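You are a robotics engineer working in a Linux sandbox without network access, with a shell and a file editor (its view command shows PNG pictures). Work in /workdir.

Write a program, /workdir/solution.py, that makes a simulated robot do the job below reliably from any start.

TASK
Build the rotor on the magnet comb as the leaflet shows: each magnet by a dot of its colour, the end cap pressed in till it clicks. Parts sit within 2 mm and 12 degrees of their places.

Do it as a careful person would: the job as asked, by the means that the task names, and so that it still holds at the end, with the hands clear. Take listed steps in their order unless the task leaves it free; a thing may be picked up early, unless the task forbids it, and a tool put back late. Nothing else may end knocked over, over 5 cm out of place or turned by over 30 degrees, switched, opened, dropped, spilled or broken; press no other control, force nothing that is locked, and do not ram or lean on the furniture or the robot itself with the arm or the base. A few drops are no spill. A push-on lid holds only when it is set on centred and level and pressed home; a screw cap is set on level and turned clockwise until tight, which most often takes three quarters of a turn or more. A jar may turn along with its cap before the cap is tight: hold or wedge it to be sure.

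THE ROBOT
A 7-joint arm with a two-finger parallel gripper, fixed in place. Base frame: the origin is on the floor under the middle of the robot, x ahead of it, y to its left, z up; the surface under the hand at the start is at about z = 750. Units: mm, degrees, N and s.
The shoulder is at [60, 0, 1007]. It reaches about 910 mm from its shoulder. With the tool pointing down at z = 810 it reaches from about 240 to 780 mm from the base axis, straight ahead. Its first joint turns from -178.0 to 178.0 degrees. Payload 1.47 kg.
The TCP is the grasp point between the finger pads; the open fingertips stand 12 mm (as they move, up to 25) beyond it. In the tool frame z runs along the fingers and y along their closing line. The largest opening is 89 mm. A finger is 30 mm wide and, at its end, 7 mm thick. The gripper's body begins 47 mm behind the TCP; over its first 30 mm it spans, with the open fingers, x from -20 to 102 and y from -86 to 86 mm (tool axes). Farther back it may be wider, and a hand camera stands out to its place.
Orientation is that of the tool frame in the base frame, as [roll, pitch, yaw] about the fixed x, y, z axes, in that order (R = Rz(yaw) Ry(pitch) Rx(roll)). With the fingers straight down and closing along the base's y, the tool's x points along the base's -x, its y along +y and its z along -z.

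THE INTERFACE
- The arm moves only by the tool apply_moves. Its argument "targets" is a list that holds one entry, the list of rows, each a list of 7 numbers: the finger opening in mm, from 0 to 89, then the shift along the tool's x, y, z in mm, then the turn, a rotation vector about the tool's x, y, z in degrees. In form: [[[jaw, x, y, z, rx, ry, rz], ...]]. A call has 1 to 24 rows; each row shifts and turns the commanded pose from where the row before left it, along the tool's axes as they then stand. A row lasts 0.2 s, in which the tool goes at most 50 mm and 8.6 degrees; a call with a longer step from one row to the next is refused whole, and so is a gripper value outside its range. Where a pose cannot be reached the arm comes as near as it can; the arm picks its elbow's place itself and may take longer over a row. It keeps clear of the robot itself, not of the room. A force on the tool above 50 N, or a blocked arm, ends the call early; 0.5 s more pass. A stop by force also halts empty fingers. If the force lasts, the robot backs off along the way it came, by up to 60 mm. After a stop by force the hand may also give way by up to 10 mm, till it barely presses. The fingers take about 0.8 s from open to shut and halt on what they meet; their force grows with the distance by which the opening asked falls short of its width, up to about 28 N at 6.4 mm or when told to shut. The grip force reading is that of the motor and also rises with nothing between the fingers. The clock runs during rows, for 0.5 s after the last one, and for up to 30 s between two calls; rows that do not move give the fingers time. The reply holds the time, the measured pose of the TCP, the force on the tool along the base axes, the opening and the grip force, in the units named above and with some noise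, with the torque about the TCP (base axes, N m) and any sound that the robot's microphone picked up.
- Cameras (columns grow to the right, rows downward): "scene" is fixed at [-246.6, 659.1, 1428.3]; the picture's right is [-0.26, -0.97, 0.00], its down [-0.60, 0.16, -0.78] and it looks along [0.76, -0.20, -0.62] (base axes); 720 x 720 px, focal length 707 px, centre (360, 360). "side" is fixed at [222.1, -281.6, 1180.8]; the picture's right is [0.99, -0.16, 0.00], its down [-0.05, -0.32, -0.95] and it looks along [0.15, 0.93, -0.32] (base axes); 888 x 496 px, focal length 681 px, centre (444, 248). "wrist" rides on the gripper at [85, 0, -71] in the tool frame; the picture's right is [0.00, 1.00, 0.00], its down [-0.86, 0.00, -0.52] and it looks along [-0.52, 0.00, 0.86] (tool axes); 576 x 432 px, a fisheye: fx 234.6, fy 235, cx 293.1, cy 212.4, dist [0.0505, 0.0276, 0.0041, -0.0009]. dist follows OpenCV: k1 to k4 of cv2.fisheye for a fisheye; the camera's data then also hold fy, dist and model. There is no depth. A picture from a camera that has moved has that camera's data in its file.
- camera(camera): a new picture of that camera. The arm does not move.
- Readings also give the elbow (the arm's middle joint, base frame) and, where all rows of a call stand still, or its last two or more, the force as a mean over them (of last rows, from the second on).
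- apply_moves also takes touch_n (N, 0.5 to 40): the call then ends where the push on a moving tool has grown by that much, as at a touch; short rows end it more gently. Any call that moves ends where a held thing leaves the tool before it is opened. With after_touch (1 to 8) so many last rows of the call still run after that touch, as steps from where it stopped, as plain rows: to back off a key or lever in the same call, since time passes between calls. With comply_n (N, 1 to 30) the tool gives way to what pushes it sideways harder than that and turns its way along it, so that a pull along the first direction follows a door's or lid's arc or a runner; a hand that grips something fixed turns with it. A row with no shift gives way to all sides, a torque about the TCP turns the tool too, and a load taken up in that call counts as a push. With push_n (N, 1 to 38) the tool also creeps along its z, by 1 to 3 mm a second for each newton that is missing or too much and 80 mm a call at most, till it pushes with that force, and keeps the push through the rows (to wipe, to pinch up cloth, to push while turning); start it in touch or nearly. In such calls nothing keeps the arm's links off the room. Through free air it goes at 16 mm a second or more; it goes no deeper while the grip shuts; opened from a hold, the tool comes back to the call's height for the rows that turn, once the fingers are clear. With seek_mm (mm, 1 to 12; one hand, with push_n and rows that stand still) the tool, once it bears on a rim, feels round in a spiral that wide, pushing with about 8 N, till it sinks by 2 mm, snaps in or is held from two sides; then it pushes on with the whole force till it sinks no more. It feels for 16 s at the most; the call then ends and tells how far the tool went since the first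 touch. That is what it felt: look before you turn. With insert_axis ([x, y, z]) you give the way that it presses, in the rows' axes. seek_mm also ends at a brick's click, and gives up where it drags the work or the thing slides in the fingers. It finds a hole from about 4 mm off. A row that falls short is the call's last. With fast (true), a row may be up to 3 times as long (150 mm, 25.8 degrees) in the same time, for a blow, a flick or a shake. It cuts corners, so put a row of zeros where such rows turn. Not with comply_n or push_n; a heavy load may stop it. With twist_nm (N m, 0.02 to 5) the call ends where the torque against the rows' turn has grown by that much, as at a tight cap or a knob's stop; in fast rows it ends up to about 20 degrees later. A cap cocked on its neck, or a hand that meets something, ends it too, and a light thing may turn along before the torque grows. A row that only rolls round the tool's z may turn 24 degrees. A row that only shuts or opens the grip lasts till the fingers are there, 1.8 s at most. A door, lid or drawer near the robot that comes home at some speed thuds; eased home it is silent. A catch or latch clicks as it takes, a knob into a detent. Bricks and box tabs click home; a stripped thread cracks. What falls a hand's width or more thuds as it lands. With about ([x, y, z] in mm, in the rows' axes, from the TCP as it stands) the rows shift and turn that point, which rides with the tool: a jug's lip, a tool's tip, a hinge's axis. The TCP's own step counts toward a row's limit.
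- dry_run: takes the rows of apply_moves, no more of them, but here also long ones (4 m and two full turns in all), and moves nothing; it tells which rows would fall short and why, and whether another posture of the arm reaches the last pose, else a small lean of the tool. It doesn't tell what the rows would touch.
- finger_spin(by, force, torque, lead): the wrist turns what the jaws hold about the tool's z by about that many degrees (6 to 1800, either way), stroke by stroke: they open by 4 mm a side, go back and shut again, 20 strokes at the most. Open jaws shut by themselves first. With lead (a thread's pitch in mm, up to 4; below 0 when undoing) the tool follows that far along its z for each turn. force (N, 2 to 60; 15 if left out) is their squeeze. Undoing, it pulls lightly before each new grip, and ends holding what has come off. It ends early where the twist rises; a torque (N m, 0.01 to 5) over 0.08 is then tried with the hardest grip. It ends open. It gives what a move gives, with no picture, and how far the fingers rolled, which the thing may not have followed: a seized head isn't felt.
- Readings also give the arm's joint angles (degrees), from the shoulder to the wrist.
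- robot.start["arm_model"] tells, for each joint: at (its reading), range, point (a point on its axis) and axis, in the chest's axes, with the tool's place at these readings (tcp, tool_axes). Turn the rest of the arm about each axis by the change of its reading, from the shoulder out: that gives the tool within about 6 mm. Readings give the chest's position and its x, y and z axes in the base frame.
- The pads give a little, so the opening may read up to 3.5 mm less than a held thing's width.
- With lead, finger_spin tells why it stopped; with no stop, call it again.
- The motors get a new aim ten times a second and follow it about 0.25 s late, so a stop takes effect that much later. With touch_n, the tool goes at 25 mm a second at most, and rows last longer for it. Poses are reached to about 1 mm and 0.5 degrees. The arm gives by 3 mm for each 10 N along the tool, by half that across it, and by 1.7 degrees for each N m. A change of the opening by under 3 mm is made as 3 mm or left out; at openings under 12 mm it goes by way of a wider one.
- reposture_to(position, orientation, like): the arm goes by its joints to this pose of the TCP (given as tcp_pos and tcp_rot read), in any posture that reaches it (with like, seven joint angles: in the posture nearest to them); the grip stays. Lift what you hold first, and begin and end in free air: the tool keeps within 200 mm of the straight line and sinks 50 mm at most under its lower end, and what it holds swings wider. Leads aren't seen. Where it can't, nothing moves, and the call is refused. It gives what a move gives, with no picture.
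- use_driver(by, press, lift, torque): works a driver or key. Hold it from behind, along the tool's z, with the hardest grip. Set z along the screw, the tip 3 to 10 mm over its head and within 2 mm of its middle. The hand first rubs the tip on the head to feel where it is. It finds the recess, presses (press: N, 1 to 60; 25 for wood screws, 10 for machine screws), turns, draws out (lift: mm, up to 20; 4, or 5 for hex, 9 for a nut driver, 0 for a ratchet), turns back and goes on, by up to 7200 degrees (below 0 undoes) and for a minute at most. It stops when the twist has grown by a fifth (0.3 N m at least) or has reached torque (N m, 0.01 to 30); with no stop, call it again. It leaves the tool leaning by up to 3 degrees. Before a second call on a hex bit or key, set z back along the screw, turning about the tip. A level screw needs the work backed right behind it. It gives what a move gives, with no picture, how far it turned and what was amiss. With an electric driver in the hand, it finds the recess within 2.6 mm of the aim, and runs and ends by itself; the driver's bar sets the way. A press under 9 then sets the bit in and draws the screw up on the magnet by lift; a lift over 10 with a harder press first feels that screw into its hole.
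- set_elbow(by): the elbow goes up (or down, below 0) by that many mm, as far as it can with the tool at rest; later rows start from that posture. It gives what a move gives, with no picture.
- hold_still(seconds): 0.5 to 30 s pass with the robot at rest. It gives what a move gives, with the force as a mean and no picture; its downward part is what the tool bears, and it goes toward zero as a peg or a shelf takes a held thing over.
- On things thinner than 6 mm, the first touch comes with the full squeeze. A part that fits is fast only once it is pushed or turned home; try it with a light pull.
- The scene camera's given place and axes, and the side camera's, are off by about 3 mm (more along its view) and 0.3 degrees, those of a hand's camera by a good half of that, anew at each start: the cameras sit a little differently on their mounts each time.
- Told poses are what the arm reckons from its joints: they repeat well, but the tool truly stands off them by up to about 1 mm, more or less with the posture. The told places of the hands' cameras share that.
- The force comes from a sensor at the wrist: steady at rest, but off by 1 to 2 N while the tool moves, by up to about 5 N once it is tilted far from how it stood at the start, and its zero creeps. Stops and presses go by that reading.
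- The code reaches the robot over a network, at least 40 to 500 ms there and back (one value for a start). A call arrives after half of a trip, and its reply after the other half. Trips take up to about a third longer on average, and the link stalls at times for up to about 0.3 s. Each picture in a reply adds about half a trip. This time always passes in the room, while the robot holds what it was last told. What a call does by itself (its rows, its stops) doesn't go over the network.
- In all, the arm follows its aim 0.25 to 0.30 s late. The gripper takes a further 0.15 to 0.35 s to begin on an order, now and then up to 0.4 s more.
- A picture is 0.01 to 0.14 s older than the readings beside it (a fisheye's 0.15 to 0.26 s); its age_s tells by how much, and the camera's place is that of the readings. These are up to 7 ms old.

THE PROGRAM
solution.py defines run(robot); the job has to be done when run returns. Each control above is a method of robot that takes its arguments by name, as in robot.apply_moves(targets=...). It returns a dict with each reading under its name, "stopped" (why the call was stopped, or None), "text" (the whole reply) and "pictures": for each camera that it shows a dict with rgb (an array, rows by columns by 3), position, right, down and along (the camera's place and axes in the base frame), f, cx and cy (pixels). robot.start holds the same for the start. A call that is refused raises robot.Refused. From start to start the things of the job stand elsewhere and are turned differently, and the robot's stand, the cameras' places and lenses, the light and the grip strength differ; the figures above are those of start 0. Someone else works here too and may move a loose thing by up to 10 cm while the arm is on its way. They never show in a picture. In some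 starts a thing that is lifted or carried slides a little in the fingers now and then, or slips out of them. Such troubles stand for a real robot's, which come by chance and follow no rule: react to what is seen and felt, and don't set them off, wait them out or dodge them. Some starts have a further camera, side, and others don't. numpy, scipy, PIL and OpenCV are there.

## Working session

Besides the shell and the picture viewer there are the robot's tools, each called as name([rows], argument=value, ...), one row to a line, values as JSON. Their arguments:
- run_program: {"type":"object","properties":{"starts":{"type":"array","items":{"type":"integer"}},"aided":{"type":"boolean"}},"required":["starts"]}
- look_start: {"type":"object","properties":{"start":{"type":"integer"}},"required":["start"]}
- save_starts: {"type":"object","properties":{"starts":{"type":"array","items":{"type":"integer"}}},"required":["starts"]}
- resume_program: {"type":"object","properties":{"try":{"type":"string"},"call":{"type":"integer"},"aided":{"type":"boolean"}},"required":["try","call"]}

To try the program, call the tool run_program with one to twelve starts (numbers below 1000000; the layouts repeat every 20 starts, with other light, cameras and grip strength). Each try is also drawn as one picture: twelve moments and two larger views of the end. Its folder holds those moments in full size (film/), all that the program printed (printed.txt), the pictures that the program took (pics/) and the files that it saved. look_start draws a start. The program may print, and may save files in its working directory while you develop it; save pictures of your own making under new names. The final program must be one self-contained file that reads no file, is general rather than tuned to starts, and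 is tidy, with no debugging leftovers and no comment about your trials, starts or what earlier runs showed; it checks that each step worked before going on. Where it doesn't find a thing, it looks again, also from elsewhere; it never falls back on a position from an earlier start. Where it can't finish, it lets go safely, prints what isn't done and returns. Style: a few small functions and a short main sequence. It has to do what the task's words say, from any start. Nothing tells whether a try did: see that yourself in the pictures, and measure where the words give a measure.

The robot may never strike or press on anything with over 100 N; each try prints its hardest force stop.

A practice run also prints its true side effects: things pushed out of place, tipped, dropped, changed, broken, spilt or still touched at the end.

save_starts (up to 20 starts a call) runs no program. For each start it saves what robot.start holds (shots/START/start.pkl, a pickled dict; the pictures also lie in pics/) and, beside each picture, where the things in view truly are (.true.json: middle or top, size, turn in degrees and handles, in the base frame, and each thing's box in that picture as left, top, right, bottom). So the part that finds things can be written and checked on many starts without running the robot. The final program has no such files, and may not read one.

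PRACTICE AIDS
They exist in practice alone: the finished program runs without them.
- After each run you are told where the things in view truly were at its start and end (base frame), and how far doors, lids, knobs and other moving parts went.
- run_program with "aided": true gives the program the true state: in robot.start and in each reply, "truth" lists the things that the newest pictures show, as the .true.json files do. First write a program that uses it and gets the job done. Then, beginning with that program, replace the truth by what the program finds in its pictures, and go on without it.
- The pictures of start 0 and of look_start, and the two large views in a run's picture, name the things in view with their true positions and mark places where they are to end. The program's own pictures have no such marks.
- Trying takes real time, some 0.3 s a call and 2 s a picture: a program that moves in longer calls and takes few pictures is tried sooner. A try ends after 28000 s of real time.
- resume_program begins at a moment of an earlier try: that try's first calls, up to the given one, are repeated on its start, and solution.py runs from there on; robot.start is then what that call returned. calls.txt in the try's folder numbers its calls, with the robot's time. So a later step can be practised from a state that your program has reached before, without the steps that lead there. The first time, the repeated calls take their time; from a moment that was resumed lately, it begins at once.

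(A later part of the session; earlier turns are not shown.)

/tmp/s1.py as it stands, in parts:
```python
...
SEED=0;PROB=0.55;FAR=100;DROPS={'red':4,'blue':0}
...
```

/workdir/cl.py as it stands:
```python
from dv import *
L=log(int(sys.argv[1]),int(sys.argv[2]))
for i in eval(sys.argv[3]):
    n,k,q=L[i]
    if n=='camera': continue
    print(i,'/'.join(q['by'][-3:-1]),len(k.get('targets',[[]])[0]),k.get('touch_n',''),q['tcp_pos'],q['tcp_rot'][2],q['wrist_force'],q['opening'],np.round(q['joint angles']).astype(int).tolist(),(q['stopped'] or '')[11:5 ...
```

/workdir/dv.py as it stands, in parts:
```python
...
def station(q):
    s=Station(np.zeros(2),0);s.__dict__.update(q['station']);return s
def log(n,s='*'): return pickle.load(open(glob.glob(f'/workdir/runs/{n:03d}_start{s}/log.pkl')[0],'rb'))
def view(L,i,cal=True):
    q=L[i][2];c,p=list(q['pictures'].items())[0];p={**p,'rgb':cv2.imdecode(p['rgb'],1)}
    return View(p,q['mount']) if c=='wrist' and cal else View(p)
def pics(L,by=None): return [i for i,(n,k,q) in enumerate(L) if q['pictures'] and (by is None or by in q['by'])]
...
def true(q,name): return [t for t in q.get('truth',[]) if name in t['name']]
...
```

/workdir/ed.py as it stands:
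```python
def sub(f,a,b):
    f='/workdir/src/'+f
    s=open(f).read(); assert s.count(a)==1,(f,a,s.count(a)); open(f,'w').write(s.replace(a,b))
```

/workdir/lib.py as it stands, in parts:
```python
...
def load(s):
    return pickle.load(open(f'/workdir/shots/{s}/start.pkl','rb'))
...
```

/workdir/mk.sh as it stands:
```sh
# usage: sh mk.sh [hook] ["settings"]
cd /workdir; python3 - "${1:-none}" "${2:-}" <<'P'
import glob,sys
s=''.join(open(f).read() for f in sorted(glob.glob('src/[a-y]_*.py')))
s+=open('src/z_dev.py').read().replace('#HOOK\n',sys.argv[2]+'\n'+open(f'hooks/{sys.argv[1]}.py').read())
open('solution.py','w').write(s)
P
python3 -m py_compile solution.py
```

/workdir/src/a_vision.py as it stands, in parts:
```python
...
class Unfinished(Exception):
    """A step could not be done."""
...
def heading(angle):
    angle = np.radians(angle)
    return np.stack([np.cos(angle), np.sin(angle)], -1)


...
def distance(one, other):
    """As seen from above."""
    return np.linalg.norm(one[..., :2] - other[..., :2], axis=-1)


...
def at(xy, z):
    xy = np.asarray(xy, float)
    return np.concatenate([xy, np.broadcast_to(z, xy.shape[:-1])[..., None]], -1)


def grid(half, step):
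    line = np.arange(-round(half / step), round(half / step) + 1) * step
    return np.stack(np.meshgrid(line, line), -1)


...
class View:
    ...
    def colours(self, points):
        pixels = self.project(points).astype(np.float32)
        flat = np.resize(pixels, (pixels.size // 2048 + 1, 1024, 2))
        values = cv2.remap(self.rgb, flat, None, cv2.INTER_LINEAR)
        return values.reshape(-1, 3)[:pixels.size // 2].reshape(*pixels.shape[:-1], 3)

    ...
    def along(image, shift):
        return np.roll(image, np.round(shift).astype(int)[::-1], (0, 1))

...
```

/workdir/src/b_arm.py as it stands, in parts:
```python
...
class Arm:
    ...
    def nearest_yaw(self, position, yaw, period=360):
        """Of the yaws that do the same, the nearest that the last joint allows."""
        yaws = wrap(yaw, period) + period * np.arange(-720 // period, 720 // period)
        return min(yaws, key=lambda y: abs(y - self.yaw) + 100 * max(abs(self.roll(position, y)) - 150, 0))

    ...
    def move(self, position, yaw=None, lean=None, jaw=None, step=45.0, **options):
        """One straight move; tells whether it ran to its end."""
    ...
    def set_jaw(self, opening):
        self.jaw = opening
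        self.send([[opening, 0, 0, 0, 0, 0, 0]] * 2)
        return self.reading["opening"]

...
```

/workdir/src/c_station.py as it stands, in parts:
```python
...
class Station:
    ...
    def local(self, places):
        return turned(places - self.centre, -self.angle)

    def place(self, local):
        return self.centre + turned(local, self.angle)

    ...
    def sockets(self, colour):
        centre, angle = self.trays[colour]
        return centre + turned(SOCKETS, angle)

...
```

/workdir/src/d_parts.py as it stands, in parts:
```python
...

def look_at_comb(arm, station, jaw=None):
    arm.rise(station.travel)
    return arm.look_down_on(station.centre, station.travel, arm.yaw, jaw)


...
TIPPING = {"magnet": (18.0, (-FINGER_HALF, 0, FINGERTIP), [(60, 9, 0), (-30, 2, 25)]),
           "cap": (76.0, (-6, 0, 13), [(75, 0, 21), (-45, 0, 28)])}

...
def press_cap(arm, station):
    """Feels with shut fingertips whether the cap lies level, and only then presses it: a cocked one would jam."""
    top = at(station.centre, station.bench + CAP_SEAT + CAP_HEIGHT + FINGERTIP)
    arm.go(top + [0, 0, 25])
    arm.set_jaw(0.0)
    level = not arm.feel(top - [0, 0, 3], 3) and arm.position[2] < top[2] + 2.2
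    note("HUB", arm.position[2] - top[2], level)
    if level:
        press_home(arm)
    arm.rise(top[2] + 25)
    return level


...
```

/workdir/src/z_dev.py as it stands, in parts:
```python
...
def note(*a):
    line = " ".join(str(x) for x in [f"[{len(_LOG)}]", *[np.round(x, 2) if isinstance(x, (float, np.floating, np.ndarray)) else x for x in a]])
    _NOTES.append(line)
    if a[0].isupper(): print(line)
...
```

```bash
cd /workdir; grep -h "Ground\|Stood\|STOP" runs/026_start*/notes.txt | cut -c1-60| tr '\n' ';'; echo; cat > /tmp/b.py <<'P'
import sys; sys.path.insert(0,'/workdir')
from dv import *
for st,rng in ((3,range(80,104)),(13,range(124,146))):
    L=log(26,st)
    for i in rng:
        n,k,q=L[i]; s=station(q)
        if n=='camera':
            t=true(q,'cap'); print('   ',i,[(s.local(np.array(x['centre'][:2])).round().tolist(),x['centre'][2],x['tilt']) for x in t])
        elif 'turn_cap_over' in q['by']: print(i,q['by'][-3:-1],s.local(np.array(q['tcp_pos'][:2])).round(),q['tcp_pos'][2],q['tcp_rot'][:2],q['opening'],q['wrist_force'][2],bool(q['stopped']))
P
python3 /tmp/b.py
```

```text
[114] Ground 2.74 57.6;[119] Stood -5.27 [-0.1  0.2 -0.4] [25.1, 44.9, 24.1, 94.4, ;[186] Ground 3.54 57.6;[191] Stood -5.22 [ 0.2 -0.1 -0.6] [17.3, 46.6, 33.2, 96.6, ;[153] Ground 3.14 57.6;[158] Stood -3.95 [-0.3 -1.8  0.7] [-9.1, 29.3, 17.9, 118.4,;[162] Ground 2.64 57.2;[167] Stood -4.05 [0.1 0.2 0.2] [-70.7, 19.1, 2.9, 132.9, 41;[150] Ground 2.94 57.9;[155] Stood -5.32 [ 0.5 -0.1  0.3] [91.6, 22.1, -4.9, 127.8,;[153] Ground 2.74 57.7;[158] Stood -5.52 [-0.2  0.   0.2] [79.1, 21.0, -8.5, 130.4,;
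80 ['go', 'move'] [ 18. -66.] 868.2 [-180.0, -0.4] 65.9 0.0 False
81 ['go', 'move'] [ 18. -66.] 827.2 [-179.9, 0.0] 76.0 0.3 False
82 ['feel', 'move'] [ 18. -66.] 782.2 [-179.9, 0.0] 76.0 0.1 False
83 ['move_aside', 'move'] [ 18. -66.] 783.5 [-179.9, 0.0] 76.0 0.1 False
84 ['move_aside', 'grip'] [ 18. -65.] 784.0 [179.9, 0.2] 57.6 2.9 False
85 ['feel', 'move'] [ 17. -66.] 791.0 [179.9, 0.2] 57.6 -0.3 False
86 ['go', 'move'] [ 17. -66.] 867.8 [179.9, 0.2] 57.6 -0.3 False
87 ['go', 'move'] [ -44. -180.] 867.4 [179.9, 0.2] 57.6 -0.2 False
88 ['feel', 'move'] [ -44. -180.] 809.6 [-179.8, -0.1] 57.6 -0.2 False
89 ['feel', 'move'] [ -45. -179.] 783.9 [-179.8, -0.1] 57.6 0.4 True
90 ['set_down', 'set_jaw'] [ -45. -179.] 783.9 [-179.8, -0.1] 73.6 0.0 False
91 ['go', 'move'] [ -44. -180.] 867.9 [179.8, -0.5] 73.6 0.1 False
    93 [([-44.0, -179.0], 761.0, 180)]
    95 [([-44.0, -179.0], 761.0, 180)]
    99 [([17.0, -188.0], 761.0, 180)]
    102 [([17.0, -188.0], 761.0, 180)]
124 ['go', 'move'] [ -4. -64.] 867.6 [180.0, 0.2] 75.6 -0.1 False
125 ['go', 'move'] [ -3. -66.] 826.7 [180.0, 0.0] 75.6 0.4 False
126 ['feel', 'move'] [ -4. -65.] 781.4 [180.0, 0.0] 75.6 0.3 False
127 ['move_aside', 'move'] [ -4. -65.] 782.7 [180.0, 0.0] 75.6 0.2 False
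128 ['move_aside', 'grip'] [ -4. -65.] 783.7 [-179.8, -0.1] 58.0 2.3 False
129 ['feel', 'move'] [ -4. -65.] 790.5 [-179.9, -0.1] 58.0 -0.4 False
130 ['go', 'move'] [ -4. -66.] 868.1 [-179.9, -0.1] 58.0 -0.5 False
131 ['go', 'move'] [  89. -180.] 868.3 [179.8, 0.0] 58.0 -0.2 False
132 ['feel', 'move'] [  89. -180.] 808.3 [179.8, 0.0] 58.0 0.0 False
133 ['feel', 'move'] [  90. -180.] 783.6 [179.8, 0.0] 58.0 0.3 True
134 ['set_down', 'set_jaw'] [  90. -180.] 783.6 [179.8, 0.0] 73.6 0.2 False
135 ['go', 'move'] [  90. -180.] 868.0 [-179.7, -0.1] 73.6 0.0 False
    137 [([90.0, -181.0], 761.0, 180)]
    139 [([90.0, -181.0], 761.0, 180)]
    141 [([90.0, -181.0], 761.0, 180)]
    143 [([90.0, -181.0], 761.0, 180)]
```

```bash
cd /workdir; cat > /tmp/e.py <<'P'
import sys; sys.path.insert(0,'/workdir')
from ed import sub
sub('d_parts.py','"cap": (76.0, (-6, 0, 13), [(75, 0, 21), (-45, 0, 28)])','"cap": (76.0, (-8, 0, 13), [(72, 0, 20), (-45, 0, 28)])')
sub('d_parts.py','top[2] + 2.2','top[2] + 1.6')
P
python3 /tmp/e.py; cat > /tmp/b.py <<'P'
import sys; sys.path.insert(0,'/workdir')
from dv import *
seen=set();N=0
for f in sorted(glob.glob('/workdir/runs/0*_start*/log.pkl')):
    L=pickle.load(open(f,'rb'))
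    if not L or len(L[0])!=3 or 'by' not in L[0][2]: continue
    c=[q['station']['centre'] for _,_,q in L if 'station' in q]
    if not c:
        c=[t['centre'][:2] for _,_,q in L for t in q.get('truth',[]) if 'ring' in t['name']]
        if not c: continue
    c=np.array(c[-1]); out=[]
    for i,(n,k,q) in enumerate(L):
        if q['stopped'] and 'force' not in q['stopped']:
            if ('left' in q['stopped'] or 'leav' in q['stopped']) and k['targets'][0][0][0]==0:
                p=np.array(q['tcp_pos']); out.append(f"{q['by'][2][:4] if len(q['by'])>2 else ''}:{distance(p,c):.0f}/{p[2]-750:.0f}")
    if out: print(f[14:25],out)
P
python3 /tmp/b.py; cat hooks/drop.py
```

```text
007_start1/ ['rise:157/118']
007_start4/ ['rise:192/117']
008_start11 ['inse:121/118']
008_start8/ ['inse:128/118', 'take:243/106']
008_start9/ ['take:169/118', 'take:184/118']
010_start15 ['moun:172/67']
010_start16 ['moun:239/114', 'moun:166/94', 'moun:163/100']
011_start4/ ['put_:158/116']
012_start16 ['moun:240/118']
012_start18 ['moun:209/118']
014_start16 ['moun:151/39', 'moun:152/38', 'moun:215/118']
014_start8/ ['moun:71/118']
015_start11 ['moun:147/64', 'put_:2/118']
015_start12 ['moun:191/39']
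015_start16 ['moun:216/118', 'moun:168/65', 'moun:160/118', 'moun:160/118', 'moun:51/118', 'moun:155/118', 'moun:184/65', 'put_:51/119']
015_start6/ ['moun:147/38']
018_start18 ['put_:83/118']
_insert, _mount = insert_magnet, mount_magnets
_DROP = {"left": 0, "rng": None}
def insert_magnet(arm, station, foot, slot):
    if _DROP["rng"] is None: _DROP["rng"] = np.random.default_rng(int(abs(arm.robot.start["tcp_pos"][0] * 10 + arm.robot.start["tcp_pos"][2] * 1000)) + SEED)
    rng = _DROP["rng"]
    if _DROP["left"] > 0 and rng.random() < PROB:
        _DROP["left"] -= 1
        goal = at(station.centre, station.travel)
        far = rng.uniform(3, FAR); way = (goal - arm.position) / np.linalg.norm(goal - arm.position)
        step = rng.uniform(8, 14)
        arm.move(arm.position + way * max(far - 2 * step, 1), arm.yaw + rng.uniform(-15, 15))
        arm.move(arm.position + way * min(4 * step, 2 * far), arm.yaw + rng.uniform(-20, 20), jaw=9.0, step=step)
        arm.set_jaw(0.0)
        note("dropped", far)
        return False
    return _insert(arm, station, foot, slot)
def mount_magnets(arm, station, colour):
    _DROP["left"] = DROPS[colour]
    _mount(arm, station, colour)
    if colour == "red" and not DROPS["blue"]: raise Unfinished("stress test done")
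```

```bash
cd /workdir; cat > hooks/near.py <<'P'
_insert, _mount = insert_magnet, mount_magnets
_DROP = {"left": 0, "rng": None}
def insert_magnet(arm, station, foot, slot):
    if _DROP["rng"] is None: _DROP["rng"] = np.random.default_rng(int(abs(arm.robot.start["tcp_pos"][0] * 10 + arm.robot.start["tcp_pos"][2] * 1000)) + SEED)
    rng = _DROP["rng"]
    if _DROP["left"] > 0 and rng.random() < PROB:
        _DROP["left"] -= 1
        goal = at(station.centre + 23.3 * heading(slot), station.travel); whole = np.linalg.norm(goal - arm.position); way = (goal - arm.position) / whole
        want = rng.uniform(NEAR, FAR); along = np.arange(3, whole + 1, 1.0)
        inside = distance(arm.position + along[:, None] * way, station.centre) < want
        far = along[np.argmax(inside)] if inside.any() else whole
        step = rng.uniform(8, 14); yaw = arm.nearest_yaw(station.centre, slot + 90, 180); turn = (yaw - arm.yaw) / whole
        arm.move(arm.position + way * max(far - 2 * step, 1), arm.yaw + turn * max(far - 2 * step, 1))
        rest = min(4 * step, whole - far + 2 * step)
        arm.move(arm.position + way * rest, arm.yaw + turn * rest, jaw=9.0, step=step)
        arm.set_jaw(0.0)
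        q = arm.robot.camera(camera="scene"); homes = np.concatenate([station.sockets(c) for c in station.trays])
        odd = [t for t in q["truth"] if "magnet" in t["name"] and distance(homes, np.array(t["centre"])).min() > 4 and abs(t["centre"][2] - 790) + abs(distance(np.array(t["centre"]), station.centre) - 24) > 3]
        note("DROPPED", want, [(station.local(np.array(t["centre"][:2])).round().tolist(), t["centre"][2], t["tilt"]) for t in odd])
        return False
    return _insert(arm, station, foot, slot)
def mount_magnets(arm, station, colour):
    _DROP["left"] = DROPS[colour]
    if DROPS[colour]: _mount(arm, station, colour)
    if colour == "blue": raise Unfinished("stress test done")
P
sh mk.sh near "SEED=2;PROB=0.6;NEAR=35;FAR=75;DROPS={'red':2,'blue':2}"
```

```text
(no output)
```

run_program(starts=[5,2,17,4], aided=true)

```text
start 5: the program ran to its end; ended at 666 s after 419 calls; force stops 0; side effects: none; picture: runs/027_start5/film.png
truly, at the start (base frame, mm): steel rotor ring middle [315.0, 332.0, 769.0], turned -6.0 degrees; red magnet blank middle [195.0, 481.0, 772.0], turned -45.0 degrees; red magnet blank middle [215.0, 461.0, 772.0], turned -45.0 degrees; red magnet blank middle [235.0, 441.0, 772.0], turned -45.0 degrees; red magnet blank middle [254.0, 422.0, 772.0], turned -45.0 degrees; red magnet blank middle [236.0, 502.0, 772.0], turned -45.0 degrees; red magnet blank middle [256.0, 482.0, 772.0], turned -45.0 degrees; red magnet blank middle [276.0, 463.0, 772.0], turned -45.0 degrees; blue magnet blank middle [435.0, 241.0, 772.0], turned -45.0 degrees; blue magnet blank middle [455.0, 221.0, 772.0], turned -45.0 degrees; blue magnet blank middle [475.0, 201.0, 772.0], turned -45.0 degrees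; blue magnet blank middle [495.0, 181.0, 772.0], turned -45.0 degrees; blue magnet blank middle [476.0, 262.0, 772.0], turned -45.0 degrees; blue magnet blank middle [496.0, 242.0, 772.0], turned -45.0 degrees; blue magnet blank middle [516.0, 222.0, 772.0], turned -45.0 degrees; spoked end cap middle [550.0, 330.0, 761.0], turned 21.0 degrees
truly, at the end (base frame, mm): steel rotor ring middle [424.0, 410.0, 793.0], turned -12.0 degrees; red magnet blank middle [426.0, 386.0, 790.0], turned -174.0 degrees; red magnet blank middle [447.0, 418.0, 790.0], turned -71.0 degrees; red magnet blank middle [444.0, 398.0, 790.0], turned 57.0 degrees; red magnet blank middle [432.0, 433.0, 790.0], turned -19.0 degrees; red magnet blank middle [411.0, 430.0, 790.0], turned 32.0 degrees; red magnet blank middle [400.0, 413.0, 790.0], turned -96.0 degrees; red magnet blank middle [407.0, 393.0, 790.0], turned -47.0 degrees; blue magnet blank middle [448.0, 407.0, 790.0], turned -95.0 degrees; blue magnet blank middle [437.0, 390.0, 790.0], turned -147.0 degrees; blue magnet blank middle [441.0, 427.0, 790.0], turned -45.0 degrees; blue magnet blank middle [422.0, 434.0, 790.0], turned 6.0 degrees; blue magnet blank middle [403.0, 423.0, 790.0], turned 58.0 degrees; blue magnet blank middle [402.0, 402.0, 790.0], turned -69.0 degrees; blue magnet blank middle [416.0, 388.0, 790.0], turned -19.0 degrees; spoked end cap middle [550.0, 330.0, 761.0], turned 21.0 degrees
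[62] DROPPED 72.01 [([-100.0, -24.0], 754.0, 90)]
[88] DROPPED 55.09 [([-100.0, -24.0], 754.0, 90), ([-69.0, -31.0], 766.0, 1)]
[276] DROPPED 42.54 [([46.0, -24.0], 778.0, 1)]
[290] DROPPED 67.59 [([46.0, -24.0], 778.0, 1), ([66.0, -37.0], 766.0, 0)]
Stopped, as stress test done. Not done: the end cap.
real 478

start 2: the program ran to its end; ended at 1290 s after 649 calls; force stops 0; side effects: none; picture: runs/027_start2/film.png
truly, at the start (base frame, mm): steel rotor ring middle [380.0, 336.0, 769.0], turned -87.0 degrees; red magnet blank middle [230.0, 516.0, 772.0], turned -45.0 degrees; red magnet blank middle [250.0, 496.0, 772.0], turned -45.0 degrees; red magnet blank middle [270.0, 477.0, 772.0], turned -45.0 degrees; red magnet blank middle [290.0, 457.0, 772.0], turned -45.0 degrees; red magnet blank middle [271.0, 538.0, 772.0], turned -45.0 degrees; red magnet blank middle [291.0, 518.0, 772.0], turned -45.0 degrees; red magnet blank middle [311.0, 498.0, 772.0], turned -45.0 degrees; blue magnet blank middle [471.0, 276.0, 772.0], turned -45.0 degrees; blue magnet blank middle [491.0, 256.0, 772.0], turned -45.0 degrees; blue magnet blank middle [510.0, 236.0, 772.0], turned -45.0 degrees; blue magnet blank middle [530.0, 217.0, 772.0], turned -45.0 degrees; blue magnet blank middle [512.0, 297.0, 772.0], turned -45.0 degrees; blue magnet blank middle [532.0, 277.0, 772.0], turned -45.0 degrees; blue magnet blank middle [551.0, 258.0, 772.0], turned -45.0 degrees; spoked end cap middle [591.0, 310.0, 761.0], turned -70.0 degrees
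truly, at the end (base frame, mm): 
[62] DROPPED 69.85 [([-88.0, -37.0], 752.0, 90)]
[124] DROPPED 62.66 [([-89.0, -36.0], 752.0, 90), ([-77.0, -62.0], 752.0, 90)]
[316] DROPPED 46.08 [([44.0, -30.0], 778.0, 0)]
[328] HEARD thud
[330] DROPPED 44.44 [([53.0, -45.0], 764.0, 90), ([109.0, -0.0], 752.0, 90)]
[377] STOP stopped in row 6: the held thing left the tool; the commande ['mount_magnets', 'insert_magnet', 'insert_magnet'] 6 [ 12. -22.] 866.0
[408] STOP stopped in row 4: the held thing left the tool; the commande ['mount_magnets', 'recover_magnet', 'lift_out'] 24 [ -29. -165.] 857.0
[572] STOP stopped in row 8: the held thing left the tool; the commande ['mount_magnets', 'recover_magnet', 'lift_out'] 11 [   2. -128.] 867.0
Stopped, as stress test done. Not done: the end cap.
real 922

start 17: the program ran to its end; ended at 1456 s after 839 calls; force stops 0; side effects: none; picture: runs/027_start17/film.png
truly, at the start (base frame, mm): steel rotor ring middle [302.0, 613.0, 769.0], turned -132.0 degrees; red magnet blank middle [195.0, 552.0, 772.0], turned -45.0 degrees; red magnet blank middle [215.0, 532.0, 772.0], turned -45.0 degrees; red magnet blank middle [235.0, 512.0, 772.0], turned -45.0 degrees; red magnet blank middle [254.0, 492.0, 772.0], turned -45.0 degrees; red magnet blank middle [236.0, 573.0, 772.0], turned -45.0 degrees; red magnet blank middle [256.0, 553.0, 772.0], turned -45.0 degrees; red magnet blank middle [276.0, 533.0, 772.0], turned -45.0 degrees; blue magnet blank middle [435.0, 311.0, 772.0], turned -45.0 degrees; blue magnet blank middle [455.0, 292.0, 772.0], turned -45.0 degrees; blue magnet blank middle [475.0, 272.0, 772.0], turned -45.0 degrees; blue magnet blank middle [495.0, 252.0, 772.0], turned -45.0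 degrees; blue magnet blank middle [476.0, 333.0, 772.0], turned -45.0 degrees; blue magnet blank middle [496.0, 313.0, 772.0], turned -45.0 degrees; blue magnet blank middle [516.0, 293.0, 772.0], turned -45.0 degrees; spoked end cap middle [345.0, 440.0, 761.0], turned -172.0 degrees
truly, at the end (base frame, mm): steel rotor ring middle [424.0, 481.0, 793.0], turned -147.0 degrees; red magnet blank middle [447.0, 489.0, 790.0], turned -73.0 degrees; red magnet blank middle [432.0, 503.0, 790.0], turned -19.0 degrees; red magnet blank middle [427.0, 457.0, 790.0], turned 7.0 degrees; red magnet blank middle [411.0, 502.0, 790.0], turned 32.0 degrees; red magnet blank middle [445.0, 468.0, 790.0], turned -122.0 degrees; red magnet blank middle [400.0, 483.0, 790.0], turned -95.0 degrees; red magnet blank middle [407.0, 464.0, 790.0], turned -46.0 degrees; blue magnet blank middle [450.0, 492.0, 816.0], turned -149.0 degrees; blue magnet blank middle [441.0, 498.0, 790.0], turned -45.0 degrees; blue magnet blank middle [437.0, 460.0, 790.0], turned 32.0 degrees; blue magnet blank middle [422.0, 505.0, 790.0], turned 6.0 degrees; blue magnet blank middle [404.0, 494.0, 790.0], turned 58.0 degrees; blue magnet blank middle [401.0, 473.0, 790.0], turned -71.0 degrees; blue magnet blank middle [416.0, 458.0, 790.0], turned -16.0 degrees; spoked end cap middle [345.0, 440.0, 761.0], turned -172.0 degrees
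[86] DROPPED 51.33 [([-75.0, -76.0], 754.0, 90)]
[112] DROPPED 36.13 [([-75.0, -76.0], 754.0, 90), ([-34.0, -34.0], 766.0, 90)]
[542] STOP stopped in row 5: the held thing left the tool; the commande ['mount_magnets', 'recover_magnet', 'lift_out'] 5 [-43. -38.] 870.0
[633] DROPPED 55.25 [([39.0, -34.0], 766.0, 90)]
[659] DROPPED 72.3 [([39.0, -34.0], 766.0, 90), ([70.0, -41.0], 766.0, 1)]
Stopped, as stress test done. Not done: the end cap.
real 1076

start 4: the program ran to its end; ended at 1374 s after 708 calls; force stops 0; side effects: none; picture: runs/027_start4/film.png
truly, at the start (base frame, mm): steel rotor ring middle [479.0, 353.0, 769.0], turned -4.0 degrees; red magnet blank middle [124.0, 481.0, 772.0], turned -45.0 degrees; red magnet blank middle [144.0, 461.0, 772.0], turned -45.0 degrees; red magnet blank middle [164.0, 441.0, 772.0], turned -45.0 degrees; red magnet blank middle [184.0, 422.0, 772.0], turned -45.0 degrees; red magnet blank middle [165.0, 502.0, 772.0], turned -45.0 degrees; red magnet blank middle [185.0, 482.0, 772.0], turned -45.0 degrees; red magnet blank middle [205.0, 463.0, 772.0], turned -45.0 degrees; blue magnet blank middle [365.0, 241.0, 772.0], turned -45.0 degrees; blue magnet blank middle [385.0, 221.0, 772.0], turned -45.0 degrees; blue magnet blank middle [404.0, 201.0, 772.0], turned -45.0 degrees; blue magnet blank middle [424.0, 181.0, 772.0], turned -45.0 degrees; blue magnet blank middle [406.0, 262.0, 772.0], turned -45.0 degrees; blue magnet blank middle [426.0, 242.0, 772.0], turned -45.0 degrees; blue magnet blank middle [445.0, 222.0, 772.0], turned -45.0 degrees; spoked end cap middle [266.0, 279.0, 761.0], turned 85.0 degrees
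truly, at the end (base frame, mm): steel rotor ring middle [354.0, 410.0, 793.0], turned 149.0 degrees; red magnet blank middle [376.0, 419.0, 790.0], turned -71.0 degrees; red magnet blank middle [336.0, 393.0, 790.0], turned 136.0 degrees; red magnet blank middle [374.0, 397.0, 790.0], turned 61.0 degrees; red magnet blank middle [361.0, 433.0, 790.0], turned -19.0 degrees; red magnet blank middle [356.0, 386.0, 790.0], turned 11.0 degrees; red magnet blank middle [340.0, 431.0, 790.0], turned 32.0 degrees; red magnet blank middle [330.0, 413.0, 790.0], turned 82.0 degrees; blue magnet blank middle [345.0, 387.0, 790.0], turned -19.0 degrees; blue magnet blank middle [378.0, 408.0, 790.0], turned -96.0 degrees; blue magnet blank middle [370.0, 427.0, 790.0], turned -44.0 degrees; blue magnet blank middle [350.0, 434.0, 790.0], turned 6.0 degrees; blue magnet blank middle [333.0, 423.0, 790.0], turned 55.0 degrees; blue magnet blank middle [331.0, 402.0, 790.0], turned -71.0 degrees; blue magnet blank middle [367.0, 390.0, 790.0], turned -148.0 degrees; spoked end cap middle [266.0, 279.0, 761.0], turned 85.0 degrees
[74] DROPPED 64.79 [([-88.0, -30.0], 754.0, 90)]
[88] DROPPED 46.84 [([-88.0, -30.0], 754.0, 90), ([-80.0, -2.0], 752.0, 90)]
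[400] DROPPED 44.43 [([45.0, -26.0], 778.0, 0)]
[414] DROPPED 56.31 [([45.0, -26.0], 778.0, 0), ([88.0, -30.0], 754.0, 90)]
[473] STOP stopped in row 6: the held thing left the tool; the commande ['mount_magnets', 'insert_magnet', 'insert_magnet'] 6 [ 11. -21.] 867.0
[501] STOP stopped in row 3: the held thing left the tool; the commande ['mount_magnets', 'recover_magnet', 'lift_out'] 6 [124. -34.] 785.0
Stopped, as stress test done. Not done: the end cap.
real 989
```

```bash
cd /workdir; cat nt.sh; grep -v "peak\|in tray\|merit\|room" runs/027_start17/notes.txt | grep -v "lowered \[0. 0.\] -" | sed 's/  */ /g; s/stray \[ */s [/' | cut -c1-125 | awk 'NR>6' | tail -75
```

```text
grep -E "Pinch|Ground|Stood|dropped|STUCK|STOP|Blocked|LAY" runs/$1_start$2/notes.txt | sed -E 's/ +/ /g; s/\[(-?[0-9.]+, ){6}.*//; s/stopped in row [0-9]+: //; s/; the command.*\]( [0-9]+ )/\1/; s/(Pinch [^ ]+) \[[^]]*\] ([0-9]+)[.0-9]* (\[[^]]*\]).*/\1 j\2 \3/; s/\[[0-9]+\] Ground/G/; s/(Stood [^ ]+).*/\1/; s/([0-9])\.[0-9]+/\1/g; s/\. /,/g; s/\.\]/]/g' | cut -c1-70 | tr '\n' ';'; echo
[356] s [386.9 468.97 762.74 112.7 1.02] 0.29 TRUE [382.0, 472.0, 766.0] -152.0 90
[356] s [375.3 486.09 757.42 223.08 90. ] 0.23 TRUE [382.0, 472.0, 766.0] -152.0 90
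[356] s [382.88 460.09 758.02 243.36 90. ] 0.15 TRUE [382.0, 472.0, 766.0] -152.0 90
[362] s [379.17 471.31 776.34 105.15 32.38] 0.16 TRUE [382.0, 472.0, 766.0] -152.0 90
[368] s [378.08 469.83 776.02 104.67 3.97] 0.13 TRUE [382.0, 472.0, 766.0] -152.0 90
[374] s [229.44 501.5 759.78 119.01 -23.42] 0.17 TRUE [382.0, 472.0, 766.0] -152.0 90
[374] s [207.09 524.02 759.3 144.99 17.02] 0.15 TRUE [382.0, 472.0, 766.0] -152.0 90
[374] s [385.3 461.86 759.16 198.24 90. ] 0.11 TRUE [382.0, 472.0, 766.0] -152.0 90
[374] s [377.3 487.86 758.02 206.28 90. ] 0.17 TRUE [382.0, 472.0, 766.0] -152.0 90
[404] s [378.99 470.76 775.22 105.18 19.97] 0.14 TRUE [382.0, 472.0, 766.0] -152.0 90
[404] Pinch -0.07 [ 0.39 -1.45] 13.04 [ 30. -180.] -18.07
[410] lowered [0. 0.] 22.62
[413] lowered [0.9 0. ] 22.72
[416] lowered [0.45 0.78] 22.62
[419] lowered [-0.45 0.78] 22.62
[422] lowered [-0.9 0. ] 22.82
[425] lowered [-0.45 -0.78] 22.62
[428] lowered [ 0.45 -0.78] 22.82
[431] lowered [1.8 0. ] 22.62
[434] lowered [0.9 1.56] 22.82
[437] lowered [-0.9 1.56] 22.52
[440] lowered [-1.8 0. ] 22.62
[443] lowered [-0.9 -1.56] 22.52
[446] lowered [ 0.9 -1.56] 22.82
[447] Ground 28.62 13.6
[455] s [379.88 470.28 770.1 108.51 -10.24] 0.16 TRUE [382.0, 472.0, 766.0] -152.0 90
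[461] s [380.75 470.52 767.1 108.38 9.98] 0.18 TRUE [382.0, 472.0, 766.0] -152.0 90
[461] s [385.54 457.2 757.42 218.28 90. ] 0.17 TRUE [382.0, 472.0, 766.0] -152.0 90
[467] s [379.49 468.87 766.78 115.17 28.16] 0.24 TRUE [382.0, 472.0, 766.0] -152.0 90
[473] s [380. 470.22 769.78 107.49 -8.58] 0.15 TRUE [382.0, 472.0, 766.0] -152.0 90
[485] s [387.1 468.97 762.42 112.96 1.02] 0.28 TRUE [382.0, 472.0, 766.0] -152.0 90
[485] s [375.3 486.09 757.42 224.04 90. ] 0.24 TRUE [382.0, 472.0, 766.0] -152.0 90
[485] s [382.88 460.09 757.9 241.44 90. ] 0.15 TRUE [382.0, 472.0, 766.0] -152.0 90
[491] s [380.1 470.49 770.1 105.34 -7.42] 0.15 TRUE [382.0, 472.0, 766.0] -152.0 90
[497] s [379.22 468.88 776.34 108.29 -28.8 ] 0.14 TRUE [382.0, 472.0, 766.0] -152.0 90
[503] s [229.67 501.5 759.78 116.16 -23.42] 0.18 TRUE [382.0, 472.0, 766.0] -152.0 90
[503] s [205.62 522.95 757.42 150.99 21.38] 0.16 TRUE [382.0, 472.0, 766.0] -152.0 90
[503] s [385.3 461.86 759.4 221.28 90. ] 0.11 TRUE [382.0, 472.0, 766.0] -152.0 90
[533] s [379.79 470.28 769.3 107.36 -8.96] 0.16 TRUE [382.0, 472.0, 766.0] -152.0 90
[533] Pinch -137.24 [-12.6 14.2] 25.63 [ 30. -180.] -18.07
[540] Ground -3.12 5.3
[542] STOP stopped in row 5: the held thing left the tool; the commande ['mount_magnets', 'recover_magnet', 'lift_out'] 5 [-4
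[549] s [414.87 434.36 762.78 158.56 -7.94] 0.18 TRUE [415.0, 436.0, 764.0] 69.0 90
[555] s [415.27 434.96 763.42 159.1 -5.38] 0.26 TRUE [415.0, 436.0, 764.0] 69.0 90
[561] s [414.72 433.41 763.98 159.74 7.42] 0.23 TRUE [415.0, 436.0, 764.0] 69.0 90
[561] s [332.97 439.13 754.02 77.01 6.02] 0.14 TRUE [415.0, 436.0, 764.0] 69.0 90
[561] Pinch -89.63 [-3.57 -9.87] 36.78 [ 30. -180.] -18.07
[568] Ground 1.89 31.9
[581] s [315.17 329.45 751.62 116.08 -2.82] 0.52 TRUE [316.0, 331.0, 752.0] -153.0 90
[585] straight [ 49. 0. 0. 130. 0. 50. -67.] [48.5, -10.4, 1.0, 131.1, -0.1, 59.6, -66.8]
[592] Ground 0.21 7.9
[596] Stood 0.75 [0.4 0.3 1. ] [78.2, 23.0, -13.3, 120.1, -20.7, 58.9, -36.9]
[605] s [314.45 328.56 765.7 114.96 90. ] 0.4 TRUE [315.0, 330.0, 766.0] -154.0 0
[633] DROPPED 55.25 [([39.0, -34.0], 766.0, 90)]
[659] DROPPED 72.3 [([39.0, -34.0], 766.0, 90), ([70.0, -41.0], 766.0, 1)]
[724] s [423.08 428.19 761.22 135.6 1.02] 0.1 TRUE [428.0, 428.0, 766.0] 136.0 90
[724] s [443.53 399.89 763. 250.44 90. ] 0.23 TRUE [445.0, 402.0, 766.0] -14.0 1
[730] s [425.62 423.82 767.58 139.6 3.84] 0.12 TRUE [428.0, 428.0, 766.0] 136.0 90
[730] s [444.65 400.36 764.86 255.96 90. ] 0.26 TRUE [445.0, 402.0, 766.0] -14.0 1
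[754] s [424.57 421.6 766.78 142.58 4.86] 0.12 TRUE [426.0, 424.0, 766.0] 49.0 90
[754] s [436. 413.36 757.42 224.4 90. ] 0.18 TRUE [426.0, 424.0, 766.0] 49.0 90
[760] s [425.72 422.64 767.42 137.36 -5.38] 0.15 TRUE [426.0, 424.0, 766.0] 49.0 90
[760] s [434.85 413.74 757.42 228.72 90. ] 0.17 TRUE [426.0, 424.0, 766.0] 49.0 90
[766] s [423.79 423.56 763.22 135.98 -1.02] 0.11 TRUE [426.0, 424.0, 766.0] 49.0 90
[772] s [424.43 421.9 770.1 144.21 -2.56] 0.17 TRUE [426.0, 424.0, 766.0] 49.0 90
[772] s [436.74 415.95 758.02 170.52 90. ] 0.18 TRUE [426.0, 424.0, 766.0] 49.0 90
[778] s [421.76 420.31 766.62 142.19 -7.68] 0.24 TRUE [426.0, 424.0, 766.0] 49.0 90
[778] s [465.78 263.45 759.3 138. 0. ] 0.17 TRUE [426.0, 424.0, 766.0] 49.0 90
[784] s [425.47 422.5 767.1 138.58 -3.84] 0.14 TRUE [426.0, 424.0, 766.0] 49.0 90
[784] s [435.93 413.75 757.42 253.08 90. ] 0.17 TRUE [426.0, 424.0, 766.0] 49.0 90
[784] s [416.25 433.03 757.42 206.28 90. ] 0.14 TRUE [426.0, 424.0, 766.0] 49.0 90
[790] s [435.15 420.52 751.98 138.8 5.38] 0.11 TRUE [426.0, 424.0, 766.0] 49.0 90
[802] s [412.47 437.09 759.16 225. 90. ] 0.13 TRUE [426.0, 424.0, 766.0] 49.0 90
[823] s [424.22 420.47 771.34 146.99 -19.97] 0.14 TRUE [426.0, 424.0, 766.0] 49.0 90
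[823] s [436.13 412.97 757.42 219.72 90. ] 0.16 TRUE [426.0, 424.0, 766.0] 49.0 90
```

```bash
cd /workdir; cat > /tmp/b.py <<'P'
import sys; sys.path.insert(0,'/workdir')
from dv import *
ims=[]
def ortho(L,i,h=12,half=80,off=(0,0)):
    s=station(L[i][2]); v=view(L,i); P=s.place(grid(half,half/165)[::-1]+off)
    im=v.colours(at(P,s.bench+h)).astype(np.uint8).copy(); cv2.putText(im,str(i),(3,16),0,.55,(255,255,0),2); return im
for st,after in ((2,377),(4,473)):
    L=log(27,st); i=[i for i in pics(L,'look_at_comb') if i>after][0]; ims.append(ortho(L,i,56,50))
    s=station(L[i][2]); print(st,[(s.local(np.array(t['centre'][:2])).round().tolist(),t['centre'][2],t['tilt']) for t in true(L[i][2],'blue')])
L=log(27,17); ims.append(ortho(L,pics(L,'look_at_comb')[-1],56,50))
i=[i for i in pics(L) if i<=355][-3:]; ims.append(ortho(L,i[0]))
ims+= [ortho(L,i) for i in [j for j in pics(L) if j<=461][-3:]]
ims.append(ortho(L,[j for j in pics(L) if j<=823][-3]))
cv2.imwrite('v/a.png',np.vstack([np.hstack(ims[:4]),np.hstack(ims[4:])])[...,::-1])
P
python3 /tmp/b.py; python3 cl.py 27 17 "range(823,839)" | cut -c1-100
```

```text
2 [([1.0, 26.0], 790.0, 0), ([53.0, -45.0], 764.0, 90), ([109.0, -0.0], 752.0, 90), ([-20.0, 16.0], 790.0, 0), ([-23.0, -4.0], 790.0, 0), ([-11.0, -20.0], 790.0, 0), ([92.0, -22.0], 752.0, 90)]
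4 [([45.0, -26.0], 778.0, 0), ([88.0, -30.0], 754.0, 90), ([-1.0, 24.0], 790.0, 0), ([-20.0, 15.0], 790.0, 0), ([-24.0, -5.0], 790.0, 0), ([-10.0, -21.0], 790.0, 0), ([108.0, -37.0], 754.0, 90)]
823 go/move 13  [436.0, 412.9, 867.3] 129.9 [-0.1, 0.2, 0.6] 18.0 [50, 23, -2, 104, 1, 53, -83] 
824 go/move 2  [436.0, 412.5, 831.2] 129.8 [-0.4, 0.2, 0.3] 18.0 [49, 26, -2, 106, 1, 48, -83] 
825 feel/move 10 5 [436.2, 412.4, 786.4] 129.8 [-0.1, 0.6, 0.9] 18.0 [49, 30, -1, 107, 1, 42, -83] 
826 take_magnet/grip 5  [436.0, 412.2, 786.3] 129.8 [-0.3, 0.4, 0.5] 4.0 [49, 30, -1, 107, 1, 42, -8
827 feel/move 6 8 [435.9, 413.1, 794.5] 129.8 [-0.4, 0.3, 0.1] 4.0 [49, 30, -1, 107, 1, 44, -83] 
828 go/move 5  [436.0, 413.0, 867.6] 129.8 [-0.2, 0.4, 0.2] 4.0 [50, 23, -3, 104, 1, 53, -83] 
829 go/move 8  [448.0, 476.4, 866.8] 83.7 [0.1, 0.4, 0.3] 4.0 [57, 34, -8, 87, 5, 59, -36] 
830 feel/move 6 4 [447.2, 477.0, 852.1] 83.8 [-0.2, 0.5, 0.3] 4.0 [57, 35, -8, 88, 5, 58, -36] 
831 work_down/move 2  [448.0, 476.9, 852.2] 83.8 [-0.2, 0.4, 0.3] 4.0 [57, 35, -8, 88, 5, 58, -36] 
832 feel/move 7 4 [447.9, 477.0, 837.2] 83.8 [-0.4, 0.4, 0.4] 4.0 [57, 36, -8, 89, 5, 56, -36] 
833 insert_magnet/set_jaw 2  [448.0, 477.0, 837.4] 83.3 [-0.2, 0.5, 0.3] 14.1 [57, 36, -8, 89, 5, 56
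834 go/move 2  [447.9, 476.6, 867.3] 83.3 [-0.2, 0.4, 0.4] 14.1 [58, 34, -10, 88, 6, 59, -36] 
835 go/move 3  [414.7, 395.1, 866.6] 83.7 [-0.1, 0.4, 0.4] 14.1 [58, 18, -10, 112, 4, 50, -39] 
837 withdraw/set_jaw 2  [414.7, 395.0, 866.5] 83.7 [-0.1, 0.4, 0.3] 24.0 [58, 18, -10, 111, 4, 51, -
838 withdraw/move 7  [414.6, 395.4, 950.7] 83.7 [-0.2, 0.2, 0.4] 24.0 [57, 12, -10, 104, 2, 63, -37]
```

View /workdir/v/a.png

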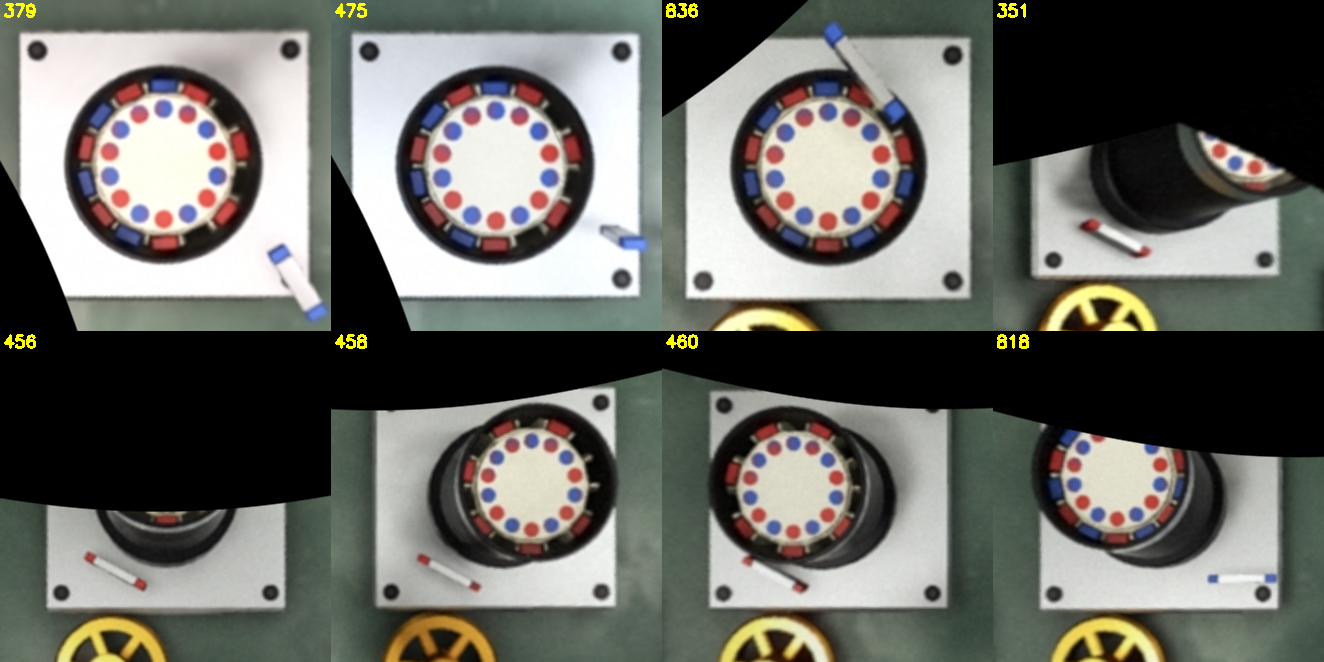

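```bash
cd /workdir; cat ds.py; cat ev.py; cat ev2.py; nproc
```

```text
# builds a set of look-rounds with truth
from dv import *
import os,re
D=[]
for d in sorted(glob.glob('runs/01[02-9]_start*')+glob.glob('runs/02*_start*')+glob.glob('runs/009_start*')):
    r,s=map(int,re.findall(r'\d+',d));L=log(r,s);K=pics(L,'strays_round') or pics(L,'look_around');last=None
    for j in range(0,len(K)-2,3):
        q=L[K[j]][2];st=station(q);col='blue' if 'blue' in st.emptied else 'red';T={}
        for n,k,qq in L[K[j]:K[j+2]+1]:
            for t in qq.get('truth',[]):
                if col in t['name'] and distance(np.array(t['centre']),st.centre)>30: T[tuple(np.round(np.array(t['centre'])/3))]=t
        T=list(T.values());around=view(L,K[j]).position[:2]
        key=(tuple(np.round(around/12)),tuple(sorted(tuple(np.round(np.array(t['centre'])/4)) for t in T)))
        if not T or key==last or any(t['centre'][2]>780 for t in T): continue
        last=key;D.append(dict(id=(r,s,K[j]),st=q['station'],col=col,T=T,P=[({**list(L[k][2]['pictures'].values())[0]},L[k][2]['mount']) for k in K[j:j+3]]))
pickle.dump(D,open('ds.pkl','wb'));print(len(D),sum(d['col']=='blue' for d in D))
from dv import *
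import dv,multiprocessing as mp
D=pickle.load(open('ds.pkl','rb'))
def views(d): return [View({**p,'rgb':cv2.imdecode(p['rgb'],1)},m) for p,m in d['P']]
def stat(d):
    st=Station(np.zeros(2),0);st.__dict__.update(d['st']);st.strays=[];return st
def one(d):
    F=[];dv.note=lambda *a: F.append((a[1],a[2])) if a[0]=='stray' else None
    V=views(d);strays_in(V,stat(d),d['col'],V[0].position[:2],LEAST);return F
LEAST=float(sys.argv[1]) if len(sys.argv)>1 else .2
if __name__=='__main__':
    cv2.setNumThreads(1)
    with mp.Pool(2) as p: R=p.map(one,D)
    pickle.dump(R,open('ev.pkl','wb'))
from ev import *
import collections
R=pickle.load(open('ev.pkl','rb'));H=collections.defaultdict(list);miss=[]
for d,F in zip(D,R):
    around=np.array(d['P'][0][0]['position'])[:2];hit=set()
    for pose,sh in F:
        sh-=doubt(stat(d),d["col"],pose)
        i=min(range(len(d['T'])),key=lambda i:distance(np.array(d['T'][i]['centre']),pose));t=d['T'][i]
        up=not 45<t['tilt']<135;ok=distance(np.array(t['centre']),pose)<5 and up==(pose[4]==90)
        if ok and sh>LEAST: hit|={j for j,u in enumerate(d['T']) if distance(np.array(u['centre']),np.array(t['centre']))<3}
        H[d['col'],'S' if pose[4]==90 else 'L','true' if ok else 'false','near' if distance(pose,around)<20 else 'far'].append((round(float(sh),2),d['id']))
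    miss+=[(d['id'],d['col'],round(distance(np.array(t['centre']),around)),t['tilt']) for j,t in enumerate(d['T']) if j not in hit and distance(np.array(t['centre']),around)<60]
for k in sorted(H):
    v=sorted(H[k],reverse=k[2]=='false');print(*k,len(v),[x[0] for x in v[:9]],'..',v[len(v)//2][0],v[0][1])
print('missed',len(miss),miss[:14])
2
```

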